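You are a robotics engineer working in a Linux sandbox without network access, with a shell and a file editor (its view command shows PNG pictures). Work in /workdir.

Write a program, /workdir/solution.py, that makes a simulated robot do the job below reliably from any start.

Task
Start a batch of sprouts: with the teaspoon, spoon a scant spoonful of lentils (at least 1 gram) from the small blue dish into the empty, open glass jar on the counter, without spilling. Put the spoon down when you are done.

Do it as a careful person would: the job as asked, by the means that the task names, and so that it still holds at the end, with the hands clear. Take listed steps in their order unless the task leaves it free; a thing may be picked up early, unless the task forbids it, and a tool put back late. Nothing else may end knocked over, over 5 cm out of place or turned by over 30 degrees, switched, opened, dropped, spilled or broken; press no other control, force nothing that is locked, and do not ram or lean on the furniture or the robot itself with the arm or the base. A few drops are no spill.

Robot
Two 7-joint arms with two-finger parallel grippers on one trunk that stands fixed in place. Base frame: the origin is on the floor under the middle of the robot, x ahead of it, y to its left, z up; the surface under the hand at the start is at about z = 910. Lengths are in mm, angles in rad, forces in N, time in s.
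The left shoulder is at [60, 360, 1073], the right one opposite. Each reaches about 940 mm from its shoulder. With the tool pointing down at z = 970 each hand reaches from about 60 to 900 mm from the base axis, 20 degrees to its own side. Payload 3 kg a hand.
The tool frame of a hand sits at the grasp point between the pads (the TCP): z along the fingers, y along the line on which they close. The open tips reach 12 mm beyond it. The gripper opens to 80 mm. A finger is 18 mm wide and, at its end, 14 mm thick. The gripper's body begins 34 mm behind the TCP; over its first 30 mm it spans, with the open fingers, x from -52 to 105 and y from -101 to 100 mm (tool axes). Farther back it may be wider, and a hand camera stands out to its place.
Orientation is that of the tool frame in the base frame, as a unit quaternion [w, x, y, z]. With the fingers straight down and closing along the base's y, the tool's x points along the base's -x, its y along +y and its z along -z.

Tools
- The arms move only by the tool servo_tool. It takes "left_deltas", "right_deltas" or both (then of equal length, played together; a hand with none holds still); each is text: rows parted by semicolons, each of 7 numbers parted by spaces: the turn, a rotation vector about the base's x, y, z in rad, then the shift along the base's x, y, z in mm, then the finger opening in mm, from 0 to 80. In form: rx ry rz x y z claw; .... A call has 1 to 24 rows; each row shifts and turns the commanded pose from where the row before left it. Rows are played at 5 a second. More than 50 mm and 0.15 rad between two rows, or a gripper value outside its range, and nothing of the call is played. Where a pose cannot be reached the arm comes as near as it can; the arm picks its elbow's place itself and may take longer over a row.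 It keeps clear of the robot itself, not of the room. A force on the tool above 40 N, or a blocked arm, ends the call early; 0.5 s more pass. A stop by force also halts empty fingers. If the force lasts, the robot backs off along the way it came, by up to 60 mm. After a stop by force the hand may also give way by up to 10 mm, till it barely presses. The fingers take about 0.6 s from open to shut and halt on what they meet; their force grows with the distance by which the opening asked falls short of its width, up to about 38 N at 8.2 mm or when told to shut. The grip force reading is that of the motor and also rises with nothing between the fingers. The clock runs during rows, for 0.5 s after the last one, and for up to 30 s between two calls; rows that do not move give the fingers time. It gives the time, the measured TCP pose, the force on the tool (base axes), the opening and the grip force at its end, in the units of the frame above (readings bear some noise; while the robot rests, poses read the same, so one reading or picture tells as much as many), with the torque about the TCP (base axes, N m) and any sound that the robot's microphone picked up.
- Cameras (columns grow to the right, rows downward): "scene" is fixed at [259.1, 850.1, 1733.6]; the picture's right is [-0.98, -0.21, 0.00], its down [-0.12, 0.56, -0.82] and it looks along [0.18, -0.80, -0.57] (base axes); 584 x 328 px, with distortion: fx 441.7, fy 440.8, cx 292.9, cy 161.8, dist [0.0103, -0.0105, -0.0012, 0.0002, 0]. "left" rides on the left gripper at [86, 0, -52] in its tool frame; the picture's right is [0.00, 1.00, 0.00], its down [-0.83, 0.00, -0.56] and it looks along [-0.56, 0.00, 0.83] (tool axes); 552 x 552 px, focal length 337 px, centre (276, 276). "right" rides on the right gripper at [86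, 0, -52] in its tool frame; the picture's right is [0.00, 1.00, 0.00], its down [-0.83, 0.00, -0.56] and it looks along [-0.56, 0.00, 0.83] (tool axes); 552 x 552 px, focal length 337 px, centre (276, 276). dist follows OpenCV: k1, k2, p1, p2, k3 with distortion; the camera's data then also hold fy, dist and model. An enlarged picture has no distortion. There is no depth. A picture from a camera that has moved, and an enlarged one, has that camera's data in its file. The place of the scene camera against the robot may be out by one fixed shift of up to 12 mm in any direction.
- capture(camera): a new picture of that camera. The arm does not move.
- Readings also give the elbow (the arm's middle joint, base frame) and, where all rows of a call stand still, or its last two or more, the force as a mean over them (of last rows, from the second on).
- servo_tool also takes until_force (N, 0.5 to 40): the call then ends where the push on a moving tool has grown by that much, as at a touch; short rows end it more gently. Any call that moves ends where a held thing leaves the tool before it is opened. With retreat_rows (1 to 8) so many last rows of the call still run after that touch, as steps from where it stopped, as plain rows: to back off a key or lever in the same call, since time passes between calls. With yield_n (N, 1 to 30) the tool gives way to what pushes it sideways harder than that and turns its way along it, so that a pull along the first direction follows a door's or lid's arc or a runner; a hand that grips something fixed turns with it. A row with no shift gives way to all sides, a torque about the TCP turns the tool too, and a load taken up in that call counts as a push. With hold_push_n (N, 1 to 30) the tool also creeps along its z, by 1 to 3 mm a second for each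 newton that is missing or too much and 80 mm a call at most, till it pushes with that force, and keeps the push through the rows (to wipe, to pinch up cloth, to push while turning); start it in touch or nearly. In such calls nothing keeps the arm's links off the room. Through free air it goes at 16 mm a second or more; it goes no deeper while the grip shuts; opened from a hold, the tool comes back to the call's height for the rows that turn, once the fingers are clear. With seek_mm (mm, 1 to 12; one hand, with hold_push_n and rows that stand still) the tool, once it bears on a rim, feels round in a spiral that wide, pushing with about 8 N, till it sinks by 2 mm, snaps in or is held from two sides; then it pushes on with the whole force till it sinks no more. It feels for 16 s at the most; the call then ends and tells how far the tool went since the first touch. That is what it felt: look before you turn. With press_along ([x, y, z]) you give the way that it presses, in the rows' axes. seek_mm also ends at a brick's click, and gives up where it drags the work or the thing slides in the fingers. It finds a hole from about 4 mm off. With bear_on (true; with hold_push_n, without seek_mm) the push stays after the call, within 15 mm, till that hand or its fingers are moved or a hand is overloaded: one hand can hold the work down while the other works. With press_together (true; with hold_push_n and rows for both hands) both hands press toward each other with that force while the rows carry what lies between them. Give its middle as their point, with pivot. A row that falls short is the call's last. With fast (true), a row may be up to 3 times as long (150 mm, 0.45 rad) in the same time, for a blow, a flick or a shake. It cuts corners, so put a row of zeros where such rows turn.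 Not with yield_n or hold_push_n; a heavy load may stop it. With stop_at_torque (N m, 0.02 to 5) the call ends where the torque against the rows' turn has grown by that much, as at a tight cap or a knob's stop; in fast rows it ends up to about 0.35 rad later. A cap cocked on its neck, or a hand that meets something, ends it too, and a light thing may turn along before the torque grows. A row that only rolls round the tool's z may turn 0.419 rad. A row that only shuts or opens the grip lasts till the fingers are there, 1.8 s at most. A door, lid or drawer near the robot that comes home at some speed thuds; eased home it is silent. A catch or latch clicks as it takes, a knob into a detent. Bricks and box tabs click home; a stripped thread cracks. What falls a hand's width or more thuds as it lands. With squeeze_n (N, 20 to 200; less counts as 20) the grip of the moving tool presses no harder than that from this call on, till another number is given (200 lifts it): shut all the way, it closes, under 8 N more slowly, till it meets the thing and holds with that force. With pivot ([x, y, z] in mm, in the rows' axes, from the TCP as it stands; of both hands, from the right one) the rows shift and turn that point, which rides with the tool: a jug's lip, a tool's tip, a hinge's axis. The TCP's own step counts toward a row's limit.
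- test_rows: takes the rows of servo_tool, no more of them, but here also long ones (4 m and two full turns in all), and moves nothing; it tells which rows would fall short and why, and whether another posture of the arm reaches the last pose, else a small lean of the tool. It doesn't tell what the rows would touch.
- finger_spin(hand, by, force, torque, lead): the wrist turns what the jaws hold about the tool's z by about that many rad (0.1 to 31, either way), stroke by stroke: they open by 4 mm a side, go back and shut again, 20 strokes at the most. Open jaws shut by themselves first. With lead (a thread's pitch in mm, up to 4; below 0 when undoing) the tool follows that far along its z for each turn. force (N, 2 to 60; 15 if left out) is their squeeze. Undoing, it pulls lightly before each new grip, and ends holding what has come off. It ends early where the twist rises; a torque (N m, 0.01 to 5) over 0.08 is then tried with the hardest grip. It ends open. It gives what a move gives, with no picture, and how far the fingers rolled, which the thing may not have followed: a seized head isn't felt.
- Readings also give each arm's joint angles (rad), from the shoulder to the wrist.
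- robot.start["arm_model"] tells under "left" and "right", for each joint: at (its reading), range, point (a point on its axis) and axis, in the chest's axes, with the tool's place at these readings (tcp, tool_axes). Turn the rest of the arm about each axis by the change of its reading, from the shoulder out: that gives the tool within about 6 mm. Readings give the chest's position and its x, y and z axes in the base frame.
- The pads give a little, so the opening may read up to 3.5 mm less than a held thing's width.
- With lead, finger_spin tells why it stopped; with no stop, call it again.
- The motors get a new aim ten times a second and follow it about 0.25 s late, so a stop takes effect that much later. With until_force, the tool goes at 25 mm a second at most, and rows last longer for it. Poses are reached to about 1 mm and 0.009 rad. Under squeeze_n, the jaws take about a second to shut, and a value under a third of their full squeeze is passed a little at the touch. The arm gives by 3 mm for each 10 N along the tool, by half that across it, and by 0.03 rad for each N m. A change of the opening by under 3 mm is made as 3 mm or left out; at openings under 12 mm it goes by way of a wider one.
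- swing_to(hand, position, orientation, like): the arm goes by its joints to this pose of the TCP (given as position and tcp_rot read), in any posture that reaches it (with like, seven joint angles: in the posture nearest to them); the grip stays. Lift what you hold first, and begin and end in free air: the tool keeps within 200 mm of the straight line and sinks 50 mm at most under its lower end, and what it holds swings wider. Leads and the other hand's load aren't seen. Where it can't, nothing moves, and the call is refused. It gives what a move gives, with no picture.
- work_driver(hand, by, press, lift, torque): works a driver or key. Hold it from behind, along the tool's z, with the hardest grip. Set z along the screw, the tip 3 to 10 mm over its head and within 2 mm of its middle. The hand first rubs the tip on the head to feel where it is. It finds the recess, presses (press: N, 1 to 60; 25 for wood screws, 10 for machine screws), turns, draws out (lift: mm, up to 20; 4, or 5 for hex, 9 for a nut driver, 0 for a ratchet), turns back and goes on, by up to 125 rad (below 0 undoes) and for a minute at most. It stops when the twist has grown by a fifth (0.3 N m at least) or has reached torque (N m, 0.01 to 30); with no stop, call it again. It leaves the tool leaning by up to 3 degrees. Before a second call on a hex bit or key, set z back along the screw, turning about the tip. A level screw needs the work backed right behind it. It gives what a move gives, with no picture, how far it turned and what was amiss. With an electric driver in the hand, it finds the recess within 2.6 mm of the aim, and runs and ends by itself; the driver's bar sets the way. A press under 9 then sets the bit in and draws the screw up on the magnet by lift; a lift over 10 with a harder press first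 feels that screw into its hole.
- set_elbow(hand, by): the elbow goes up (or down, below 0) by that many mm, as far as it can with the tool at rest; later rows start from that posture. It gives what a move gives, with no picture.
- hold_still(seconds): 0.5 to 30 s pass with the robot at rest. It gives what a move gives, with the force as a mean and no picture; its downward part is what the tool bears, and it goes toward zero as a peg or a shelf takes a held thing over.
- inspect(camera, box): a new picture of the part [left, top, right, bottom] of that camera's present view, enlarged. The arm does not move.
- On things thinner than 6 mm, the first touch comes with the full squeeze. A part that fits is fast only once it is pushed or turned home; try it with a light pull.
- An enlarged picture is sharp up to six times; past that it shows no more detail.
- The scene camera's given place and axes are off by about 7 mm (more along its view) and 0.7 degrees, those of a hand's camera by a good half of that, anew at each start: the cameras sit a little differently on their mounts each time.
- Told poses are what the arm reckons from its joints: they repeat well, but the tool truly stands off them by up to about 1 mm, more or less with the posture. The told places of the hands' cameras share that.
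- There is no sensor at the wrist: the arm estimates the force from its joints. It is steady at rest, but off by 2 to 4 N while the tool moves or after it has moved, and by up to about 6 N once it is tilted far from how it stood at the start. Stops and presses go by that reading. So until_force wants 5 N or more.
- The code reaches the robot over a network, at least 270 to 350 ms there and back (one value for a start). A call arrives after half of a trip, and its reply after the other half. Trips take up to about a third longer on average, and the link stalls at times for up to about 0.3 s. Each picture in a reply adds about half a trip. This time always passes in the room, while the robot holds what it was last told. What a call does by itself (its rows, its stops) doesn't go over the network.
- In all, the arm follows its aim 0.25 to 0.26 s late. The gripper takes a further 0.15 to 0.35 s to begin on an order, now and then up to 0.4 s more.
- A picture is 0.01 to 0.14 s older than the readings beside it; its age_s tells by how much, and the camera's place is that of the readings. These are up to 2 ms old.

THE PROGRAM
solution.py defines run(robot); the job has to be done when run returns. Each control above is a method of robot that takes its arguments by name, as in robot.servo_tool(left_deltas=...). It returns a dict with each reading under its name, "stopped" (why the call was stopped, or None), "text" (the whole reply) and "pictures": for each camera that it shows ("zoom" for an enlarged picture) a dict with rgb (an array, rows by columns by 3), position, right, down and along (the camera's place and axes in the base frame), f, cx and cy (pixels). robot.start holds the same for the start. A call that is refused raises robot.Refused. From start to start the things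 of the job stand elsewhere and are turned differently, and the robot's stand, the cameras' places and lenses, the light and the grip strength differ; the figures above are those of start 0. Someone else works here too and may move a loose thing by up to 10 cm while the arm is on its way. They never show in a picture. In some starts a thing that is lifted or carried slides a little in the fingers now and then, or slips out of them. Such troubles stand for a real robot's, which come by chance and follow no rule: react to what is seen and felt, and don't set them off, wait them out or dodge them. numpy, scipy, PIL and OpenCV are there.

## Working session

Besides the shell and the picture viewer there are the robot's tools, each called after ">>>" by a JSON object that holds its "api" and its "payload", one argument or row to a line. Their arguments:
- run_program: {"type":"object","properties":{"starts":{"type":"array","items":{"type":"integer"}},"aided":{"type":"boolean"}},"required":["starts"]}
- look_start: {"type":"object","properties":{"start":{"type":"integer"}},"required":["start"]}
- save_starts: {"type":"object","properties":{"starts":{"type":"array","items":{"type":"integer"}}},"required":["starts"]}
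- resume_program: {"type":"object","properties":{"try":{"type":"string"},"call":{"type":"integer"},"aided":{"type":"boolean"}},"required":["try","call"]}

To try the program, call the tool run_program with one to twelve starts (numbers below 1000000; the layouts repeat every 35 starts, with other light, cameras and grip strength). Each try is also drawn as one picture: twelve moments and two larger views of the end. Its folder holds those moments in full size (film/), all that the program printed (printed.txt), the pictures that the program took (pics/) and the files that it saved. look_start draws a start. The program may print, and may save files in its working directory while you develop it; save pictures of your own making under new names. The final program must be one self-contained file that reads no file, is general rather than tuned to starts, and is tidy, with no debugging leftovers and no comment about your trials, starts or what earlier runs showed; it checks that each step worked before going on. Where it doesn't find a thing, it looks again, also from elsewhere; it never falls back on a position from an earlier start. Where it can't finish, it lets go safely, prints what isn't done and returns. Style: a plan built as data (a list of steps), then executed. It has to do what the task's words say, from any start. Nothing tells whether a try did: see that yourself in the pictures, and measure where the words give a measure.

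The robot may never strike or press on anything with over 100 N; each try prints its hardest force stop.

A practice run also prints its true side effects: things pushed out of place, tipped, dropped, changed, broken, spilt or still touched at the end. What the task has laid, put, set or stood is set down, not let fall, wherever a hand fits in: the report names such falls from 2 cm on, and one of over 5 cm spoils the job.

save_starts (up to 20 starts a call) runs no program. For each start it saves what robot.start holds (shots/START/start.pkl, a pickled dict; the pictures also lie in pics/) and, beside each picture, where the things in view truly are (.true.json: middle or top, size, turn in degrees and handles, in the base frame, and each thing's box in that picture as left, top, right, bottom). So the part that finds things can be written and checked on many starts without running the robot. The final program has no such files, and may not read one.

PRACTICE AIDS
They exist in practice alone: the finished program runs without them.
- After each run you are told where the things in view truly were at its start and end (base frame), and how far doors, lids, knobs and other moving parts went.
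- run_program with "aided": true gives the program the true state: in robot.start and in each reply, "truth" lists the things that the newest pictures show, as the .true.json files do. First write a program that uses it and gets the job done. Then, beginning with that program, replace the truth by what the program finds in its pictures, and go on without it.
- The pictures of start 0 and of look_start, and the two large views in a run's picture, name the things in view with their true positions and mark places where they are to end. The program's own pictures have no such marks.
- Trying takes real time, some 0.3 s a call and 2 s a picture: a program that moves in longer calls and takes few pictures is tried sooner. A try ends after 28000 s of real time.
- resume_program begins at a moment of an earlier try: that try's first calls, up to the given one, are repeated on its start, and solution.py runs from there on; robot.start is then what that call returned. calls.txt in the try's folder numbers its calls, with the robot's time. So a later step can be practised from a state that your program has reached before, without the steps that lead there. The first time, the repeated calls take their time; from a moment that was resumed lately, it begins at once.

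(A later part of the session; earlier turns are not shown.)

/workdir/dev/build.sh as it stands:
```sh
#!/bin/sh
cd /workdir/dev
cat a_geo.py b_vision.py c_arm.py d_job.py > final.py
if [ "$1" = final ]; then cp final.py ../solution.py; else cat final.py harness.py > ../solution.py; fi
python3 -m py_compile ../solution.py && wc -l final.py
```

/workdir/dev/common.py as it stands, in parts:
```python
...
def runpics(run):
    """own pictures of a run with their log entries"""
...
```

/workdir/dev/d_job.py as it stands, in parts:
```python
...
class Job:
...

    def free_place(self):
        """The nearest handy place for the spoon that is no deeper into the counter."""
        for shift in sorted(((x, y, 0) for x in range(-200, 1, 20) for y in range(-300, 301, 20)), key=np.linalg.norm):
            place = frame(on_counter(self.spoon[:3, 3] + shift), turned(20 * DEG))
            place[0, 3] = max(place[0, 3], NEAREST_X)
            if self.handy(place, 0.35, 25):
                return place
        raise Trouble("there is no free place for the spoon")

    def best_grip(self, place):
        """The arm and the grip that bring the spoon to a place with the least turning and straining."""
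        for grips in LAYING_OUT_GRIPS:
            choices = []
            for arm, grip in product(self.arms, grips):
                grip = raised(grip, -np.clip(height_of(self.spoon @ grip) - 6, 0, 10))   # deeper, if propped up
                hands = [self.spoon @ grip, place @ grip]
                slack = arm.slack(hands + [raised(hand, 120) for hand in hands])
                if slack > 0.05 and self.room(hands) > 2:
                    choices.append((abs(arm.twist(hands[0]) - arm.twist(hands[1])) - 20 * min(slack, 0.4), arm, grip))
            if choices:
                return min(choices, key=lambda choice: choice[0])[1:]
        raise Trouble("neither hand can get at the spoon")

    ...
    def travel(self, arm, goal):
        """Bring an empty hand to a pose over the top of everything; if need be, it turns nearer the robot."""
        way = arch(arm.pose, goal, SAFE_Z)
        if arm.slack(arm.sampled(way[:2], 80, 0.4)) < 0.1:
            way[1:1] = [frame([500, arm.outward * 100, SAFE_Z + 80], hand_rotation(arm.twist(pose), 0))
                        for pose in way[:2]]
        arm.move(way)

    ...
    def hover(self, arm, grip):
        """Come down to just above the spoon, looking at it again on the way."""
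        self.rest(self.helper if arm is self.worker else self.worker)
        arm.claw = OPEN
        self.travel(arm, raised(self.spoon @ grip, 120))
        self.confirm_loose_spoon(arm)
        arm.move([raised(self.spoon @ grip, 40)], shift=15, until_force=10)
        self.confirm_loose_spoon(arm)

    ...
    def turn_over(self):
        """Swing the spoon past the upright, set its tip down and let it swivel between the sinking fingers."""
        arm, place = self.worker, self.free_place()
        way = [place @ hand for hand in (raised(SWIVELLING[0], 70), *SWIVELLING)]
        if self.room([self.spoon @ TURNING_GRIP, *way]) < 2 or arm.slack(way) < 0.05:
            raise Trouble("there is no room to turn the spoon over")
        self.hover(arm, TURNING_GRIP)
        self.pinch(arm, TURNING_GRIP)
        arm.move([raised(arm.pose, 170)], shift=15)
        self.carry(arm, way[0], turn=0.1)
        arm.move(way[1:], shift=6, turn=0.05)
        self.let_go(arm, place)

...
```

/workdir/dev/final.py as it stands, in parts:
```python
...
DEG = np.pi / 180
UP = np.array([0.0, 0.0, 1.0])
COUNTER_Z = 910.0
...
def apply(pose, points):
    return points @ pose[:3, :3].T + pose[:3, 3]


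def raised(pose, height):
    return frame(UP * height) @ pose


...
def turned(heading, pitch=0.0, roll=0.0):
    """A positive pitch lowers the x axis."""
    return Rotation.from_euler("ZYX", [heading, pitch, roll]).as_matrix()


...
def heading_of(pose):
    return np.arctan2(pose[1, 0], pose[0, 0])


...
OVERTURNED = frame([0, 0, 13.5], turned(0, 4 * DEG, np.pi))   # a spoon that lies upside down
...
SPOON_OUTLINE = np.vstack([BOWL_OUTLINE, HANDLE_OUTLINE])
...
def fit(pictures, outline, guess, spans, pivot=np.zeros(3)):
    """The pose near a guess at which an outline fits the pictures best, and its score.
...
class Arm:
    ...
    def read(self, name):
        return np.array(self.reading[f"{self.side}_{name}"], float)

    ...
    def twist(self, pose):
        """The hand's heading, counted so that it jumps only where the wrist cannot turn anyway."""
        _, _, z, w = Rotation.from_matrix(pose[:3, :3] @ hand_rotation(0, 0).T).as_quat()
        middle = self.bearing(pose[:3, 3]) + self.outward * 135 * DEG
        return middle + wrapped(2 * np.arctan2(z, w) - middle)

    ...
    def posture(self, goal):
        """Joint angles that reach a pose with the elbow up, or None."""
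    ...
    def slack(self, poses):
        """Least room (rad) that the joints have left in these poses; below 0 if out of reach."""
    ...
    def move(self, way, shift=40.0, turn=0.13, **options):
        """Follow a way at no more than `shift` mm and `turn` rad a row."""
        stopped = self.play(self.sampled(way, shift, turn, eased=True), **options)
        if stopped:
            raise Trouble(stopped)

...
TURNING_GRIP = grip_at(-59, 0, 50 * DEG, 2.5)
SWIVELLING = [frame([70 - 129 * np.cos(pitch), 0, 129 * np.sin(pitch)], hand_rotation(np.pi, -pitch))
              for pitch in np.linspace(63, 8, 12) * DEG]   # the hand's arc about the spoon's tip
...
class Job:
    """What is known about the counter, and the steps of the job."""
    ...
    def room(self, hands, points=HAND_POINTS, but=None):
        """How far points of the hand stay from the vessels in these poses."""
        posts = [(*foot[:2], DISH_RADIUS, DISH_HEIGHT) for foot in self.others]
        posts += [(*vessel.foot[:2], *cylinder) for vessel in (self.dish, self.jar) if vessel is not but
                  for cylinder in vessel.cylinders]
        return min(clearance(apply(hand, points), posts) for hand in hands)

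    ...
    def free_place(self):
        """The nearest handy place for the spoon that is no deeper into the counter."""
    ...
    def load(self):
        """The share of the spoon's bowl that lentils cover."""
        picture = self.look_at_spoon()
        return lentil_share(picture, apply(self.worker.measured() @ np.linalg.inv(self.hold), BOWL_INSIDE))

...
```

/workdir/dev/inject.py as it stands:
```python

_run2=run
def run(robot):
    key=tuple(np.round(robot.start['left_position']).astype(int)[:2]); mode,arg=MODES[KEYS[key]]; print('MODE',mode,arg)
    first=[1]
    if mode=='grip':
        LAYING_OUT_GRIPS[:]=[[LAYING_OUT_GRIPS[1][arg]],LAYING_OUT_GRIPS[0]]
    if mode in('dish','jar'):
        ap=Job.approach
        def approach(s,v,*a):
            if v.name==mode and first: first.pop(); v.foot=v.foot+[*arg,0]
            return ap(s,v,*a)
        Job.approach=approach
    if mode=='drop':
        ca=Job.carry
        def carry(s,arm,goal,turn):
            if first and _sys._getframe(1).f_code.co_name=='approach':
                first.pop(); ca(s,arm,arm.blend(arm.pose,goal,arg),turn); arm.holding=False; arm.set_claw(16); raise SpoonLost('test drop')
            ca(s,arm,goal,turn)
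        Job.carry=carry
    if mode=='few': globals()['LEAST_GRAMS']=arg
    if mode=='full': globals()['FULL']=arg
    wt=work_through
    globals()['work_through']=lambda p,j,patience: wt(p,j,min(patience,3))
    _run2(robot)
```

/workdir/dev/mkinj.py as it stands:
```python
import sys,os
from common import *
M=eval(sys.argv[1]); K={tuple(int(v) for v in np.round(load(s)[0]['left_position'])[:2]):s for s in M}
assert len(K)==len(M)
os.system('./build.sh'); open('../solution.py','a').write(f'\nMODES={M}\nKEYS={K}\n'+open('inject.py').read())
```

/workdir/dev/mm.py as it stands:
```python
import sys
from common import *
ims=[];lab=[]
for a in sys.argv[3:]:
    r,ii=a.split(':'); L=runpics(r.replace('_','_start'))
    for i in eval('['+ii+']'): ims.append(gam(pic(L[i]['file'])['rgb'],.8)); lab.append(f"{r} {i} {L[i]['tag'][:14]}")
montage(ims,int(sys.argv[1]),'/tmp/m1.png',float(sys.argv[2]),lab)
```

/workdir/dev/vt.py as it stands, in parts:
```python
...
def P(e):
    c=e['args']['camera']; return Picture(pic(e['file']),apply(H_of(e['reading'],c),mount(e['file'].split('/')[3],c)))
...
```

>>> {"api": "run_program", "payload": {
  "starts": [0,26,29,5,8,9,10,7],
  "aided": true
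}}

```text
start 0: the program ran to its end; ended at 401 s after 115 calls; force stops 0; side effects: none; picture: runs/022_start0/film.png
truly, at the start (base frame, mm): teaspoon middle [567.0, -215.0, 917.0], turned -2.0 degrees; lentil dish middle [543.0, -67.0, 933.0], turned 4.0 degrees; mason jar middle [527.0, 117.0, 996.0], turned 62.0 degrees; radish seed pouch middle [820.0, 214.0, 973.0]
truly, at the end (base frame, mm): teaspoon middle [516.0, -178.0, 917.0], turned 19.0 degrees; lentil dish middle [543.0, -67.0, 933.0], turned 4.0 degrees; mason jar middle [527.0, 117.0, 996.0], turned 62.0 degrees; kitchen scale tare button middle [618.0, -471.0, 929.0], slid to -0.0 (shut 0.0, open 2.0)
truly, parts that move: kitchen scale tare button slides from 0 (shut) to 2 (open) mm: -0 at the start, -0 to -0 on the way, -0 at the end; seed cupboard drawer slides from 0 (shut) to 475 (open) mm: 0 at the start, 0 to 0 on the way, 0 at the end; dial turns from 0 (shut) to 355 (open) degrees: 0 at the start, 0 to 0 on the way, 0 at the end
MODE drop 1.0
Setback at 'scoop lentils from the dish': test drop
Setback at 'lay the spoon within easy reach': the spoon does not lie where it was
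Setback at 'lay the spoon within easy reach': the spoon does not lie where it was
About 1.6 g of lentils are in the jar.

start 26: the program ran to its end; ended at 568 s after 178 calls; force stops 0; side effects: none; picture: runs/022_start26/film.png
truly, at the start (base frame, mm): teaspoon middle [614.0, -70.0, 917.0], turned -13.0 degrees; lentil dish middle [664.0, 50.0, 933.0], turned -161.0 degrees; mason jar middle [572.0, 193.0, 996.0], turned 41.0 degrees; kitchen scale tare button middle [668.0, -371.0, 929.0], slid to -0.0 (shut 0.0, open 2.0); kitchen scale middle [750.0, -310.0, 919.0], turned -86.0 degrees; radish seed dish middle [780.0, -140.0, 933.0], turned -90.0 degrees
truly, at the end (base frame, mm): teaspoon middle [608.0, -70.0, 917.0], turned 37.0 degrees; lentil dish middle [664.0, 50.0, 933.0], turned -161.0 degrees; mason jar middle [572.0, 193.0, 996.0], turned 41.0 degrees
truly, parts that move: kitchen scale tare button slides from 0 (shut) to 2 (open) mm: -0 at the start, -0 to -0 on the way, -0 at the end; dial turns from 0 (shut) to 355 (open) degrees: 0 at the start, 0 to 0 on the way, 0 at the end
MODE drop 0.5
Setback at 'lay the spoon within easy reach': the spoon does not lie where it was
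Setback at 'lay the spoon within easy reach': the spoon slipped out of the fingers
Setback at 'take the spoon': the spoon slipped out of the fingers
Setback at 'take the spoon': the spoon slipped out of the fingers
Setback at 'scoop lentils from the dish': test drop
Setback at 'take the spoon': the spoon slipped out of the fingers
About 1.9 g of lentils are in the jar.

start 29: the program ran to its end; ended at 267 s after 79 calls; force stops 0; side effects: teaspoon tipped; picture: runs/022_start29/film.png
truly, at the start (base frame, mm): teaspoon middle [538.0, -80.0, 917.0], turned 1.0 degrees; lentil dish middle [563.0, 30.0, 933.0], turned -131.0 degrees; mason jar middle [570.0, 160.0, 996.0], turned -90.0 degrees; radish seed dish middle [730.0, -190.0, 933.0], turned -90.0 degrees; kitchen scale middle [700.0, -360.0, 919.0], turned -86.0 degrees; kitchen scale tare button middle [618.0, -421.0, 929.0], slid to -0.0 (shut 0.0, open 2.0); rag middle [718.0, 382.0, 915.0], its own corners [[575.0, 459.0, 911.0], [674.0, 245.0, 911.0], [825.0, 289.0, 924.0], [636.0, 431.0, 914.0]], 61% lying open; radish seed pouch middle [820.0, 264.0, 973.0]; measuring cup middle [880.0, -85.0, 936.0], turned 10.0 degrees
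truly, at the end (base frame, mm): teaspoon middle [537.0, -92.0, 917.0], turned 20.0 degrees; lentil dish middle [563.0, 30.0, 933.0], turned -131.0 degrees; mason jar middle [570.0, 160.0, 996.0], turned -90.0 degrees; kitchen scale tare button middle [618.0, -421.0, 929.0], slid to -0.0 (shut 0.0, open 2.0)
truly, parts that move: kitchen scale tare button slides from 0 (shut) to 2 (open) mm: -0 at the start, -0 to -0 on the way, -0 at the end
MODE drop 0.7
Setback at 'scoop lentils from the dish': test drop
Setback at 'see that it lies bowl up': there is no room to turn the spoon over
Setback at 'see that it lies bowl up': there is no room to turn the spoon over
Setback at 'see that it lies bowl up': there is no room to turn the spoon over
Not done: see that it lies bowl up; take the spoon; scoop lentils from the dish; tip the lentils into the jar; put the spoon down; see that enough is in the jar; take the hands away

start 5: the program ran to its end; ended at 506 s after 135 calls; force stops 0; side effects: none; picture: runs/022_start5/film.png
truly, at the start (base frame, mm): teaspoon middle [580.0, -140.0, 917.0], turned 0.0 degrees; lentil dish middle [584.0, -36.0, 933.0], turned -141.0 degrees; mason jar middle [565.0, 139.0, 996.0], turned 49.0 degrees; radish seed dish middle [780.0, -190.0, 933.0], turned -90.0 degrees; kitchen scale tare button middle [668.0, -421.0, 929.0], slid to -0.0 (shut 0.0, open 2.0); kitchen scale middle [750.0, -360.0, 919.0], turned -86.0 degrees; rag middle [768.0, 382.0, 915.0], its own corners [[625.0, 459.0, 911.0], [724.0, 245.0, 911.0], [875.0, 289.0, 924.0], [686.0, 431.0, 914.0]], 61% lying open
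truly, at the end (base frame, mm): teaspoon middle [553.0, -146.0, 917.0], turned 18.0 degrees; lentil dish middle [584.0, -36.0, 933.0], turned -141.0 degrees; mason jar middle [565.0, 139.0, 996.0], turned 49.0 degrees
truly, parts that move: kitchen scale tare button slides from 0 (shut) to 2 (open) mm: -0 at the start, -0 to -0 on the way, -0 at the end
MODE drop 0.9
Setback at 'lay the spoon within easy reach': the spoon does not lie where it was
Setback at 'take the spoon': the spoon slipped out of the fingers
Setback at 'scoop lentils from the dish': test drop
Setback at 'lay the spoon within easy reach': the spoon does not lie where it was
About 1.7 g of lentils are in the jar.

start 8: the program ran to its end; ended at 269 s after 88 calls; force stops 0; side effects: none; picture: runs/022_start8/film.png
truly, at the start (base frame, mm): teaspoon middle [729.0, -129.0, 917.0], turned -96.0 degrees; lentil dish middle [632.0, -44.0, 933.0], turned -115.0 degrees; mason jar middle [661.0, 117.0, 996.0], turned 86.0 degrees; kitchen scale tare button middle [718.0, -421.0, 929.0], slid to -0.0 (shut 0.0, open 2.0); radish seed dish middle [830.0, -190.0, 933.0], turned -90.0 degrees; rag middle [818.0, 382.0, 915.0], its own corners [[675.0, 459.0, 911.0], [774.0, 245.0, 911.0], [925.0, 289.0, 924.0], [736.0, 431.0, 914.0]], 61% lying open
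truly, at the end (base frame, mm): teaspoon middle [624.0, -152.0, 917.0], turned 28.0 degrees; lentil dish middle [632.0, -44.0, 933.0], turned -115.0 degrees; mason jar middle [661.0, 117.0, 996.0], turned 86.0 degrees
truly, parts that move: kitchen scale tare button slides from 0 (shut) to 2 (open) mm: -0 at the start, -0 to -0 on the way, -0 at the end
MODE drop 0.4
Setback at 'scoop lentils from the dish': test drop
About 1.5 g of lentils are in the jar.

start 9: the program ran to its end; ended at 262 s after 77 calls; force stops 0; side effects: teaspoon tipped; picture: runs/022_start9/film.png
truly, at the start (base frame, mm): teaspoon middle [630.0, -90.0, 917.0], turned 0.0 degrees; lentil dish middle [619.0, 32.0, 933.0], turned -74.0 degrees; mason jar middle [637.0, 194.0, 996.0], turned 44.0 degrees; rag middle [818.0, 432.0, 915.0], its own corners [[675.0, 509.0, 911.0], [774.0, 295.0, 911.0], [925.0, 339.0, 924.0], [736.0, 481.0, 914.0]], 61% lying open; radish seed pouch middle [920.0, 314.0, 973.0]; kitchen scale tare button middle [718.0, -371.0, 929.0], slid to -0.0 (shut 0.0, open 2.0)
truly, at the end (base frame, mm): teaspoon middle [600.0, -81.0, 917.0], turned 27.0 degrees; lentil dish middle [619.0, 32.0, 933.0], turned -74.0 degrees; mason jar middle [637.0, 194.0, 996.0], turned 44.0 degrees
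truly, parts that move: kitchen scale tare button slides from 0 (shut) to 2 (open) mm: -0 at the start, -0 to -0 on the way, -0 at the end
MODE drop 0.6
Setback at 'scoop lentils from the dish': test drop
Setback at 'see that it lies bowl up': there is no room to turn the spoon over
Setback at 'see that it lies bowl up': there is no room to turn the spoon over
Setback at 'see that it lies bowl up': there is no room to turn the spoon over
Not done: see that it lies bowl up; take the spoon; scoop lentils from the dish; tip the lentils into the jar; put the spoon down; see that enough is in the jar; take the hands away

start 10: the program ran to its end; ended at 270 s after 87 calls; force stops 0; side effects: none; picture: runs/022_start10/film.png
truly, at the start (base frame, mm): teaspoon middle [641.0, -170.0, 917.0], turned 152.0 degrees; lentil dish middle [656.0, -35.0, 933.0], turned -87.0 degrees; mason jar middle [629.0, 83.0, 996.0], turned 99.0 degrees; rag middle [768.0, 332.0, 915.0], its own corners [[625.0, 409.0, 911.0], [724.0, 195.0, 911.0], [875.0, 239.0, 924.0], [686.0, 381.0, 914.0]], 61% lying open; radish seed pouch middle [870.0, 214.0, 973.0]; kitchen scale tare button middle [668.0, -471.0, 929.0], slid to -0.0 (shut 0.0, open 2.0); mesh lid middle [800.0, 0.0, 919.0], turned -90.0 degrees
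truly, at the end (base frame, mm): teaspoon middle [577.0, -172.0, 917.0], turned 30.0 degrees; lentil dish middle [656.0, -35.0, 933.0], turned -87.0 degrees; mason jar middle [629.0, 83.0, 996.0], turned 99.0 degrees
truly, parts that move: kitchen scale tare button slides from 0 (shut) to 2 (open) mm: -0 at the start, -0 to -0 on the way, -0 at the end; dial turns from 0 (shut) to 355 (open) degrees: 0 at the start, 0 to 0 on the way, 0 at the end
MODE drop 0.8
Setback at 'scoop lentils from the dish': the spoon slipped out of the fingers
About 1.6 g of lentils are in the jar.

start 7: the program ran to its end; ended at 172 s after 58 calls; force stops 0; side effects: none; picture: runs/022_start7/film.png
truly, at the start (base frame, mm): teaspoon middle [629.0, -118.0, 917.0], turned 23.0 degrees; lentil dish middle [620.0, 0.0, 933.0], turned -90.0 degrees; mason jar middle [568.0, 131.0, 996.0], turned 166.0 degrees
truly, at the end (base frame, mm): teaspoon middle [630.0, -118.0, 917.0], turned 23.0 degrees; lentil dish middle [620.0, 0.0, 933.0], turned -90.0 degrees; mason jar middle [568.0, 131.0, 996.0], turned 166.0 degrees
truly, parts that move: kitchen scale tare button slides from 0 (shut) to 2 (open) mm: -0 at the start, -0 to -0 on the way, -0 at the end
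MODE jar (20, 10)
About 2.0 g of lentils are in the jar.
```

```bash
cd /workdir/dev; export OMP_NUM_THREADS=1; python3 an.py 022; cat > t22.py <<'E'
exec(open('final.py').read())
from common import *
np.set_printoptions(suppress=True,precision=2,linewidth=200)
class R: pass
for s in (29,9):
    r=R(); r.start=load(s)[0]; j=Job(r); L=pickle.load(open(f'/workdir/runs/022_start{s}/log.pkl','rb')); st=L[-1]['state']
    j.dish.foot,j.jar.foot,j.spoon=st['dish'],st['jar'],st['spoon']; arm=j.worker
    place=j.free_place(); way=[place @ hand for hand in (raised(SWIVELLING[0], 70), *SWIVELLING)]
    print(j.room([j.spoon@TURNING_GRIP]),[round(j.room([h])) for h in way]); print(arm.ranges.T)
    for h in way[::3]: print(h[:3,3],arm.twist(h)/DEG,arm.posture(h),arm.slack([h]))
E
python3 t22.py
```

```text
0 like z94,z39,z45,108,106,105,117,118,z98,49,z99,48,z99,86,70,112,100,109,109 held0.65 d.54(-30/37) d.61(-31/38) tipz-1.9 L.60 j.29(-31/38) j.25(-31/38) L.00 c0.31 c1.64
10 like z99,z39,z37,79,91,109,91,95,z99,z37,z41,92,90,88 held0.56 d.47(-30/37) d.51(-30/37) tipz0.2 L.57 j.26(-28/32) j.26(-29/33) L.00 c0.26 c1.56
26 like z117,z36,z41,98,29,z114,z36,z36,75,85,z117,z42,z36,82,104,112,107,108,z120,z42,z35,109,109,z127,z43,z36,110,105,z113,z37,z44,99,100,z112,z37,z36,97,98,91 held0.62 d.52(-31/38) d.52(-31/39) tipz-1.1 L.57 j.24(-30/38) j.20(-30/37) L.00 c0.24 c1.89
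29 like z108,z39,z43,92,118,z125,z41,z35,119,108,135,82,116,z108,z39,z43,81,115,z109,z45,z35,92,117 held0.81
5 like z121,z35,z46,95,30,z100,z36,z40,101,102,z102,z37,z47,102,104,z88,52,z38,z58,z44,z38,z39,z36,z88,62,56,94,94,96,87 held0.47 d.51(-28/40) d.54(-28/40) tipz-1.1 L.54 j.24(-27/43) j.21(-27/43) L.07 c0.27 c1.66
7 like z115,z36,z35,99,110,102 held0.59 d.51(-30/39) d.43(-30/39) tipz0.5 L.62 j.25(-29/37) LA LA LA j.20(-29/35) j.27(-29/36) L.00 c0.32 c1.96
8 like z109,z40,z37,84,73,71,111,117,z125,z40,z37,118,120,112 held0.60 d.54(-30/37) d.56(-30/38) tipz0.3 L.58 j.29(-29/34) j.29(-27/38) L.00 c0.33 c1.55
9 like z127,z38,z37,108,111,85,102,99,z111,z37,z37,86,103,z106,z37,z37,89,107,z109,z38,z37,87,105 held0.80
91.39705096300744 [130, 75, 75, 75, 77, 77, 77, 79, 81, 77, 72, 67, 63]
[[-2.86 -1.73 -2.86  0.1  -2.86 -0.58 -3.65]
 [ 2.86  1.73  2.86  3.04  2.86  3.12  2.08]]
[ 548.25  -86.71 1094.94] 200.0 [ 0.97  0.25 -0.02  1.89 -1.28  1.11  2.01] 0.07183418871605518
[ 530.33  -93.23 1013.02] 200.0 [ 0.98  0.32 -0.04  1.93 -1.15  0.98  2.03] 0.046258787979898575
[ 507.76 -101.44  989.42] 199.99999999999997 [ 0.96  0.31 -0.04  1.95 -0.86  0.87  1.84] 0.23331447410827932
[ 491.7  -107.29  960.4 ] 200.0 [ 0.93  0.34 -0.04  1.95 -0.53  0.79  1.61] 0.46621893827933514
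[ 483.24 -110.37  927.95] 199.99999999999997 [ 0.88  0.4  -0.02  1.93 -0.18  0.78  1.34] 0.6766677777292552
85.37346643291139 [120, 68, 67, 67, 68, 68, 67, 68, 70, 70, 64, 59, 54]
[[-2.86 -1.73 -2.86  0.1  -2.86 -0.58 -3.65]
 [ 2.86  1.73  2.86  3.04  2.86  3.12  2.08]]
[ 610.31  -78.22 1094.94] 200.0 [ 0.88  0.34 -0.03  1.77 -1.3   1.03  1.95] 0.13082391920929304
[ 592.39  -84.75 1013.02] 199.99999999999997 [ 0.89  0.41 -0.05  1.81 -1.16  0.92  1.96] 0.1202095324418837
[569.82 -92.96 989.42] 200.0 [ 0.88  0.4  -0.05  1.83 -0.85  0.83  1.75] 0.3289658002713005
[553.76 -98.81 960.4 ] 199.99999999999997 [ 0.85  0.43 -0.04  1.82 -0.5   0.79  1.5 ] 0.5749034943125089
[ 545.3  -101.88  927.95] 200.00000000000003 [ 0.8   0.49 -0.01  1.77 -0.16  0.82  1.24] 0.7215197564326924
```

```bash
cd /workdir/dev; export OMP_NUM_THREADS=1; cat > t23.py <<'E'
from vt import *
for run in ('022_start0','022_start5'):
    for i,e in enumerate(runpics(run)):
        S=e['state']['spoon']
        if 'hover' in e['tags'] and S[2,3]>COUNTER_Z+1:
            p=P(e); t=e['truth']['teaspoon']; print(run,i,e['args'],'true',t['centre'],t['yaw'],t['tilt'],'guess',apply(S,UP*7).round(),round(heading_of(S)/DEG),round(-np.arcsin(S[2,0])/DEG))
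            for side in (np.eye(4),OVERTURNED):
              for sp in [((22,18,0,9,0),(12,4,0,3,0)),((22,18,0,9,0),(12,4,8,3,8)),((15,10,10,9,8),(8,4,6,3,6))]:
                G=S
                for spans in sp: G,sc=fit([p],apply(side,SPOON_OUTLINE),G,spans)
                print('   ',apply(G,UP*7).round(),round(heading_of(G)/DEG),round(-np.arcsin(G[2,0])/DEG),'%.2f'%sc,end='')
              print()
E
python3 t23.py; python3 - <<'E'
from common import *
for r in('022_start0','022_start5'): print([(i,e['tag'][:7]) for i,e in enumerate(runpics(r)) if 'hover' in e['tag'] or 'let_go' in e['tag']])
E
```

```text
022_start0 16 {'camera': 'left'} true [514.0, -98.0, 952.0] 39.0 22 guess [511. -98. 959.] 40 22
    [515. -98. 958.] 39 22 0.28    [512. -99. 951.] 39 22 0.32    [ 512. -100.  950.] 39 22 0.32
    [515. -97. 957.] 39 22 0.28    [513. -99. 950.] 39 14 0.30    [ 512. -100.  947.] 39 11 0.32
022_start0 21 {'camera': 'left'} true [514.0, -98.0, 952.0] 39.0 22 guess [513. -96. 958.] 39 22
    [515. -97. 957.] 39 22 0.28    [512. -99. 951.] 39 23 0.36    [ 511. -100.  949.] 39 22 0.36
    [515. -97. 957.] 39 22 0.28    [512. -99. 951.] 39 19 0.33    [ 511. -100.  947.] 39 11 0.36
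022_start0 26 {'camera': 'right'} true [514.0, -98.0, 952.0] 39.0 22 guess [513. -97. 958.] 39 22
    [514. -97. 957.] 39 22 0.66    [516. -95. 949.] 39 19 0.70    [516. -95. 949.] 39 19 0.70
    [516. -94. 956.] 39 22 0.40    [517. -94. 948.] 39 14 0.62    [517. -94. 947.] 39 13 0.62
022_start0 27 {'camera': 'right'} true [514.0, -98.0, 952.0] 39.0 22 guess [513. -97. 957.] 39 22
    [511. -99. 959.] 39 22 0.50    [517. -95. 947.] 39 19 0.63    [517. -94. 946.] 39 18 0.63
    [516. -94. 956.] 38 22 0.33    [517. -94. 950.] 39 15 0.58    [517. -94. 950.] 39 15 0.58
022_start5 29 {'camera': 'left'} true [558.0, -61.0, 951.0] 29.0 21 guess [556. -63. 957.] 29 18
    [559. -61. 956.] 30 18 0.32    [556. -63. 948.] 30 24 0.38    [555. -63. 946.] 29 21 0.38
    [560. -61. 955.] 29 18 0.31    [557. -63. 948.] 30 17 0.37    [554. -63. 942.] 28 7 0.39
022_start5 42 {'camera': 'left'} true [558.0, -61.0, 951.0] 29.0 21 guess [559. -63. 953.] 27 21
    [558. -62. 953.] 28 21 0.38    [557. -63. 946.] 29 24 0.45    [557. -63. 946.] 29 23 0.45
    [559. -62. 953.] 29 21 0.42    [557. -63. 945.] 29 14 0.45    [557. -63. 944.] 29 14 0.45
022_start5 43 {'camera': 'left'} true [558.0, -61.0, 951.0] 29.0 21 guess [559. -62. 953.] 29 21
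    [558. -62. 953.] 29 21 0.36    [557. -62. 948.] 29 20 0.41    [557. -62. 949.] 29 21 0.42
    [559. -61. 953.] 29 21 0.36    [557. -62. 947.] 29 13 0.39    [556. -63. 945.] 29 9 0.40
[(6, 'lay_out'), (7, 'lay_out'), (8, 'lay_out'), (9, 'reach_f'), (10, 'reach_f'), (16, 'lay_out'), (21, 'lay_out'), (26, 'lay_out'), (27, 'lay_out'), (28, 'lay_out'), (29, 'reach_f'), (30, 'reach_f'), (39, 'put_dow')]
[(6, 'lay_out'), (7, 'lay_out'), (14, 'reach_f'), (15, 'reach_f'), (22, 'reach_f'), (23, 'reach_f'), (29, 'lay_out'), (42, 'lay_out'), (43, 'lay_out'), (44, 'lay_out'), (45, 'reach_f'), (46, 'reach_f'), (55, 'put_dow')]
```

```bash
cd /workdir/dev; python3 mm.py 4 0.7 022_0:16,26,27,28 022_5:29,42,43,44
```

```text
(no output)
```

View /tmp/m1.png

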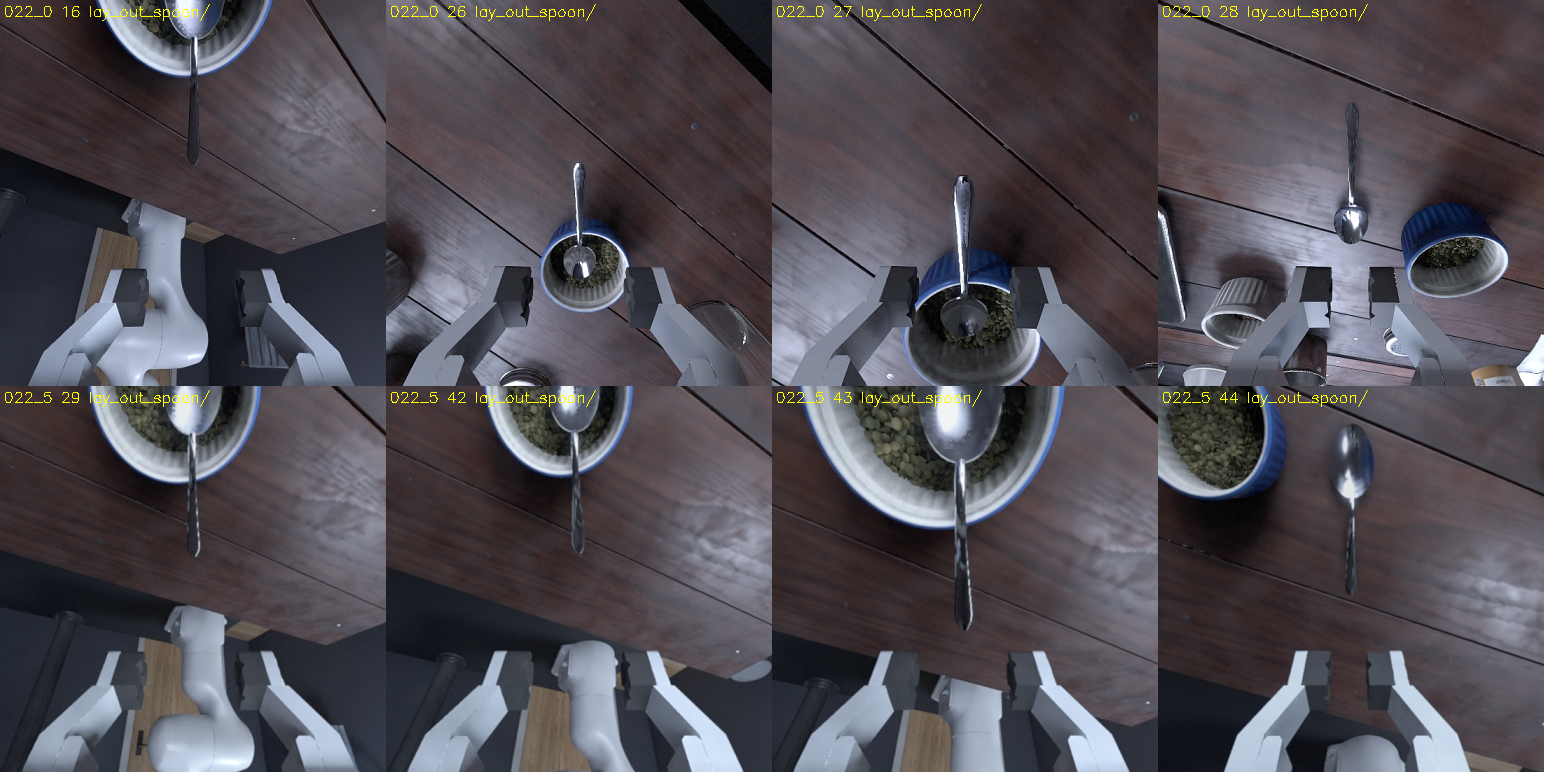

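```bash
cd /workdir/dev; python3 - <<'E'
s=open('d_job.py').read()
def rep(a,b):
    global s
    assert s.count(a)==1,(s.count(a),a)
    s=s.replace(a,b)
rep("self.travel(arm, raised(self.spoon @ grip, 120))","self.travel(arm, self.spoon @ raised(grip, 120))")
rep("arm.move([raised(self.spoon @ grip, 40)], shift=15, until_force=10)","arm.move([self.spoon @ raised(grip, 40)], shift=15, until_force=10)")
rep('''                hands = [self.spoon @ grip, place @ grip]
                slack = arm.slack(hands + [raised(hand, 120) for hand in hands])
''','''                hands = [spoon @ raised(grip, height) for height in (0, 120) for spoon in (self.spoon, place)]
                slack = arm.slack(hands)
''')
rep("def free_place(self):","def free_place(self, heading=20 * DEG):")
rep("turned(20 * DEG))\n            place[0, 3]","turned(heading))\n            place[0, 3]")
rep("arm, place = self.worker, self.free_place()","arm, place = self.worker, self.free_place(heading=0)")
open('d_job.py','w').write(s)
E
./build.sh; sed -i 's/j.free_place()/j.free_place(0)/' t22.py; OMP_NUM_THREADS=1 python3 t22.py; python3 mkinj.py "{0:('drop',1.0),29:('drop',0.7),9:('drop',0.6),11:('drop',0.6),13:('drop',0.7),14:('drop',0.75),15:('few',2.8),16:('full',0.9)}"
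```

```text
1051 final.py
91.39705096300744 [124, 73, 76, 78, 78, 78, 77, 76, 70, 63, 56, 50, 45]
[[-2.86 -1.73 -2.86  0.1  -2.86 -0.58 -3.65]
 [ 2.86  1.73  2.86  3.04  2.86  3.12  2.08]]
[ 528.94  -90.62 1094.94] 180.00000000000003 [ 0.91  0.11 -0.02  2.08 -1.51  0.76  2.  ] 0.08088491869090086
[ 509.87  -90.62 1013.02] 179.99999999999997 [ 0.92  0.2  -0.05  2.12 -1.41  0.66  2.  ] 0.07655873416378345
[485.85 -90.62 989.42] 180.0 [ 0.91  0.19 -0.04  2.15 -1.01  0.58  1.68] 0.3951322006533089
[468.76 -90.62 960.4 ] 180.0 [ 0.9   0.23 -0.04  2.15 -0.57  0.57  1.32] 0.4734587026672211
[459.76 -90.62 927.95] 180.0 [ 0.88  0.3  -0.02  2.08 -0.16  0.67  0.98] 0.5684345316493133
85.37346643291139 [115, 70, 70, 68, 68, 68, 67, 67, 65, 58, 51, 44, 38]
[[-2.86 -1.73 -2.86  0.1  -2.86 -0.58 -3.65]
 [ 2.86  1.73  2.86  3.04  2.86  3.12  2.08]]
[ 591.    -82.13 1094.94] 180.0 [ 0.82  0.21 -0.03  1.96 -1.53  0.68  1.95] 0.12619471142817718
[ 571.93  -82.13 1013.02] 180.00000000000003 [ 0.85  0.29 -0.08  2.   -1.42  0.58  1.94] 0.14179669629072933
[547.91 -82.13 989.42] 180.00000000000003 [ 0.83  0.28 -0.06  2.04 -0.98  0.53  1.57] 0.42884517081366935
[530.82 -82.13 960.4 ] 180.0 [ 0.82  0.32 -0.04  2.03 -0.52  0.57  1.19] 0.46707430820675067
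[521.82 -82.13 927.95] 180.0 [ 0.79  0.4  -0.01  1.94 -0.14  0.71  0.88] 0.6072268828807412
1051 final.py
```

>>> {"api": "run_program", "payload": {
  "starts": [0,29,9,11,13,14,15,16],
  "aided": true
}}

```text
start 0: the program ran to its end; ended at 352 s after 114 calls; force stops 0; side effects: none; picture: runs/023_start0/film.png
truly, at the start (base frame, mm): teaspoon middle [567.0, -215.0, 917.0], turned -2.0 degrees; lentil dish middle [543.0, -67.0, 933.0], turned 4.0 degrees; mason jar middle [527.0, 117.0, 996.0], turned 62.0 degrees; radish seed pouch middle [820.0, 214.0, 973.0]
truly, at the end (base frame, mm): teaspoon middle [515.0, -178.0, 917.0], turned 20.0 degrees; lentil dish middle [543.0, -67.0, 933.0], turned 4.0 degrees; mason jar middle [527.0, 117.0, 996.0], turned 62.0 degrees; kitchen scale tare button middle [618.0, -471.0, 929.0], slid to -0.0 (shut 0.0, open 2.0)
truly, parts that move: kitchen scale tare button slides from 0 (shut) to 2 (open) mm: -0 at the start, -0 to -0 on the way, -0 at the end; seed cupboard drawer slides from 0 (shut) to 475 (open) mm: 0 at the start, 0 to 0 on the way, 0 at the end; dial turns from 0 (shut) to 355 (open) degrees: 0 at the start, 0 to 0 on the way, 0 at the end
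MODE drop 1.0
Setback at 'see that it lies bowl up': the spoon does not lie where it was
Setback at 'scoop lentils from the dish': test drop
About 1.5 g of lentils are in the jar.

start 29: the program ran to its end; ended at 219 s after 64 calls; force stops 0; side effects: teaspoon tipped; picture: runs/023_start29/film.png
truly, at the start (base frame, mm): teaspoon middle [538.0, -80.0, 917.0], turned 1.0 degrees; lentil dish middle [563.0, 30.0, 933.0], turned -131.0 degrees; mason jar middle [570.0, 160.0, 996.0], turned -90.0 degrees; radish seed dish middle [730.0, -190.0, 933.0], turned -90.0 degrees; kitchen scale middle [700.0, -360.0, 919.0], turned -86.0 degrees; kitchen scale tare button middle [618.0, -421.0, 929.0], slid to -0.0 (shut 0.0, open 2.0); rag middle [718.0, 382.0, 915.0], its own corners [[575.0, 459.0, 911.0], [674.0, 245.0, 911.0], [825.0, 289.0, 924.0], [636.0, 431.0, 914.0]], 61% lying open; radish seed pouch middle [820.0, 264.0, 973.0]; measuring cup middle [880.0, -85.0, 936.0], turned 10.0 degrees
truly, at the end (base frame, mm): teaspoon middle [532.0, -64.0, 917.0], turned 2.0 degrees; lentil dish middle [563.0, 30.0, 933.0], turned -131.0 degrees; mason jar middle [570.0, 160.0, 996.0], turned -90.0 degrees; kitchen scale tare button middle [618.0, -421.0, 929.0], slid to -0.0 (shut 0.0, open 2.0)
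truly, parts that move: kitchen scale tare button slides from 0 (shut) to 2 (open) mm: -0 at the start, -0 to -0 on the way, -0 at the end
MODE drop 0.7
Setback at 'scoop lentils from the dish': test drop
Setback at 'see that it lies bowl up': there is no room to turn the spoon over
Setback at 'see that it lies bowl up': there is no room to turn the spoon over
Setback at 'see that it lies bowl up': there is no room to turn the spoon over
Not done: see that it lies bowl up; take the spoon; scoop lentils from the dish; tip the lentils into the jar; put the spoon down; see that enough is in the jar; take the hands away

start 9: the program ran to its end; ended at 299 s after 99 calls; force stops 0; side effects: none; picture: runs/023_start9/film.png
truly, at the start (base frame, mm): teaspoon middle [630.0, -90.0, 917.0], turned 0.0 degrees; lentil dish middle [619.0, 32.0, 933.0], turned -74.0 degrees; mason jar middle [637.0, 194.0, 996.0], turned 44.0 degrees; rag middle [818.0, 432.0, 915.0], its own corners [[675.0, 509.0, 911.0], [774.0, 295.0, 911.0], [925.0, 339.0, 924.0], [736.0, 481.0, 914.0]], 61% lying open; radish seed pouch middle [920.0, 314.0, 973.0]; kitchen scale tare button middle [718.0, -371.0, 929.0], slid to -0.0 (shut 0.0, open 2.0)
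truly, at the end (base frame, mm): teaspoon middle [584.0, -74.0, 917.0], turned 20.0 degrees; lentil dish middle [619.0, 32.0, 933.0], turned -74.0 degrees; mason jar middle [637.0, 194.0, 996.0], turned 44.0 degrees
truly, parts that move: kitchen scale tare button slides from 0 (shut) to 2 (open) mm: -0 at the start, -0 to -0 on the way, -0 at the end
MODE drop 0.6
Setback at 'scoop lentils from the dish': test drop
About 1.9 g of lentils are in the jar.

start 11: the program ran to its end; ended at 307 s after 92 calls; force stops 0; side effects: none; picture: runs/023_start11/film.png
truly, at the start (base frame, mm): teaspoon middle [530.0, -190.0, 917.0], turned 0.0 degrees; lentil dish middle [576.0, -109.0, 933.0], turned 175.0 degrees; mason jar middle [528.0, 120.0, 996.0], turned 15.0 degrees; kitchen scale tare button middle [618.0, -471.0, 929.0], slid to -0.0 (shut 0.0, open 2.0); kitchen scale middle [700.0, -410.0, 919.0], turned -86.0 degrees; radish seed dish middle [730.0, -240.0, 933.0], turned -90.0 degrees
truly, at the end (base frame, mm): teaspoon middle [477.0, -213.0, 917.0], turned 19.0 degrees; lentil dish middle [576.0, -109.0, 933.0], turned 175.0 degrees; mason jar middle [528.0, 120.0, 996.0], turned 15.0 degrees; kitchen scale tare button middle [618.0, -471.0, 929.0], slid to -0.0 (shut 0.0, open 2.0)
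truly, parts that move: kitchen scale tare button slides from 0 (shut) to 2 (open) mm: -0 at the start, -0 to -0 on the way, -0 at the end
MODE drop 0.6
Setback at 'scoop lentils from the dish': test drop
About 2.0 g of lentils are in the jar.

start 13: the program ran to its end; ended at 397 s after 130 calls; force stops 0; side effects: none; picture: runs/023_start13/film.png
truly, at the start (base frame, mm): teaspoon middle [600.0, -200.0, 917.0], turned -129.0 degrees; lentil dish middle [562.0, -58.0, 933.0], turned 146.0 degrees; mason jar middle [586.0, 94.0, 996.0], turned -31.0 degrees; radish seed dish middle [730.0, -240.0, 933.0], turned -90.0 degrees; kitchen scale middle [700.0, -410.0, 919.0], turned -86.0 degrees; kitchen scale tare button middle [618.0, -471.0, 929.0], slid to -0.0 (shut 0.0, open 2.0)
truly, at the end (base frame, mm): teaspoon middle [514.0, -172.0, 917.0], turned 20.0 degrees; lentil dish middle [562.0, -58.0, 933.0], turned 146.0 degrees; mason jar middle [586.0, 94.0, 996.0], turned -31.0 degrees; kitchen scale tare button middle [618.0, -471.0, 929.0], slid to -0.0 (shut 0.0, open 2.0)
truly, parts that move: kitchen scale tare button slides from 0 (shut) to 2 (open) mm: -0 at the start, -0 to -0 on the way, -0 at the end; dial turns from 0 (shut) to 355 (open) degrees: 0 at the start, 0 to 0 on the way, 0 at the end
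MODE drop 0.7
Setback at 'see that it lies bowl up': the spoon does not lie where it was
Setback at 'scoop lentils from the dish': test drop
About 2.1 g of lentils are in the jar.

start 14: the program ran to its end; ended at 269 s after 86 calls; force stops 0; side effects: none; picture: runs/023_start14/film.png
truly, at the start (base frame, mm): teaspoon middle [539.0, -156.0, 917.0], turned 8.0 degrees; lentil dish middle [606.0, -28.0, 933.0], turned -177.0 degrees; mason jar middle [608.0, 106.0, 996.0], turned 153.0 degrees; radish seed dish middle [730.0, -240.0, 933.0], turned -90.0 degrees; radish seed pouch middle [820.0, 214.0, 973.0]; kitchen scale middle [700.0, -410.0, 919.0], turned -86.0 degrees; rag middle [718.0, 332.0, 915.0], its own corners [[575.0, 409.0, 911.0], [674.0, 195.0, 911.0], [825.0, 239.0, 924.0], [636.0, 381.0, 914.0]], 61% lying open; kitchen scale tare button middle [618.0, -471.0, 929.0], slid to -0.0 (shut 0.0, open 2.0); measuring cup middle [880.0, -135.0, 936.0], turned 10.0 degrees; mesh lid middle [750.0, 0.0, 919.0], turned -90.0 degrees
truly, at the end (base frame, mm): teaspoon middle [550.0, -142.0, 917.0], turned 20.0 degrees; lentil dish middle [606.0, -28.0, 933.0], turned -177.0 degrees; mason jar middle [608.0, 106.0, 996.0], turned 153.0 degrees; kitchen scale tare button middle [618.0, -471.0, 929.0], slid to -0.0 (shut 0.0, open 2.0)
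truly, parts that move: kitchen scale tare button slides from 0 (shut) to 2 (open) mm: -0 at the start, -0 to -0 on the way, -0 at the end
MODE drop 0.75
Setback at 'scoop lentils from the dish': test drop
About 1.9 g of lentils are in the jar.

start 15: the program ran to its end; ended at 458 s after 159 calls; force stops 0; side effects: none; picture: runs/023_start15/film.png
truly, at the start (base frame, mm): teaspoon middle [641.0, -152.0, 917.0], turned -8.0 degrees; lentil dish middle [715.0, -48.0, 933.0], turned 59.0 degrees; mason jar middle [650.0, 157.0, 996.0], turned -25.0 degrees; kitchen scale tare button middle [718.0, -421.0, 929.0], slid to -0.0 (shut 0.0, open 2.0); rag middle [818.0, 382.0, 915.0], its own corners [[675.0, 459.0, 911.0], [774.0, 245.0, 911.0], [925.0, 289.0, 924.0], [736.0, 431.0, 914.0]], 61% lying open; radish seed pouch middle [920.0, 264.0, 973.0]
truly, at the end (base frame, mm): teaspoon middle [594.0, -119.0, 917.0], turned 20.0 degrees; lentil dish middle [715.0, -48.0, 933.0], turned 59.0 degrees; mason jar middle [650.0, 157.0, 996.0], turned -25.0 degrees
truly, parts that move: kitchen scale tare button slides from 0 (shut) to 2 (open) mm: -0 at the start, -0 to -0 on the way, -0 at the end
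MODE few 2.8
Setback at 'see that it lies bowl up': the spoon does not lie where it was
About 2.2 g of lentils are in the jar.
Setback at 'see that enough is in the jar': that is too little
Setback at 'scoop lentils from the dish': the arm fell short
Setback at 'free the hands': the arm fell short
Setback at 'free the hands': the arm fell short
Setback at 'scoop lentils from the dish': the arm fell short
Setback at 'free the hands': the arm fell short
Not done: free the hands; find the things; lay the spoon within easy reach; see that it lies bowl up; take the spoon; scoop lentils from the dish; tip the lentils into the jar; put the spoon down; see that enough is in the jar; take the hands away
Setback at 'let go of the spoon': the arm fell short
Setback at 'let go of the spoon': the arm fell short

start 16: the program ran to its end; ended at 781 s after 258 calls; force stops 0; side effects: something was spilt; picture: runs/023_start16/film.png
truly, at the start (base frame, mm): teaspoon middle [649.0, -160.0, 917.0], turned -134.0 degrees; lentil dish middle [630.0, -20.0, 933.0], turned 92.0 degrees; mason jar middle [603.0, 169.0, 996.0], turned -103.0 degrees; radish seed dish middle [780.0, -190.0, 933.0], turned -90.0 degrees
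truly, at the end (base frame, mm): teaspoon middle [591.0, -239.0, 917.0], turned 19.0 degrees; lentil dish middle [630.0, -20.0, 933.0], turned 92.0 degrees; mason jar middle [603.0, 169.0, 996.0], turned -103.0 degrees
truly, parts that move: kitchen scale tare button slides from 0 (shut) to 2 (open) mm: -0 at the start, -0 to -0 on the way, -0 at the end; dial turns from 0 (shut) to 355 (open) degrees: 0 at the start, 0 to 0 on the way, 0 at the end
MODE full 0.9
Setback at 'lay the spoon within easy reach': the spoon does not lie where it was
Setback at 'take the spoon': the spoon slipped out of the fingers
Setback at 'scoop lentils from the dish': the spoon has slid too far in the fingers
Setback at 'free the hands': the spoon slipped out of the fingers
Setback at 'take the spoon': the spoon slipped out of the fingers
Setback at 'take the spoon': the spoon slipped out of the fingers
Setback at 'scoop lentils from the dish': the spoon has slid too far in the fingers
Setback at 'scoop lentils from the dish': stopped in row 5 (left hand): the arm was blocked (forearm on something outside); the commanded pose is now the measured one
Not done: scoop lentils from the dish; tip the lentils into the jar; put the spoon down; see that enough is in the jar; take the hands away
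```

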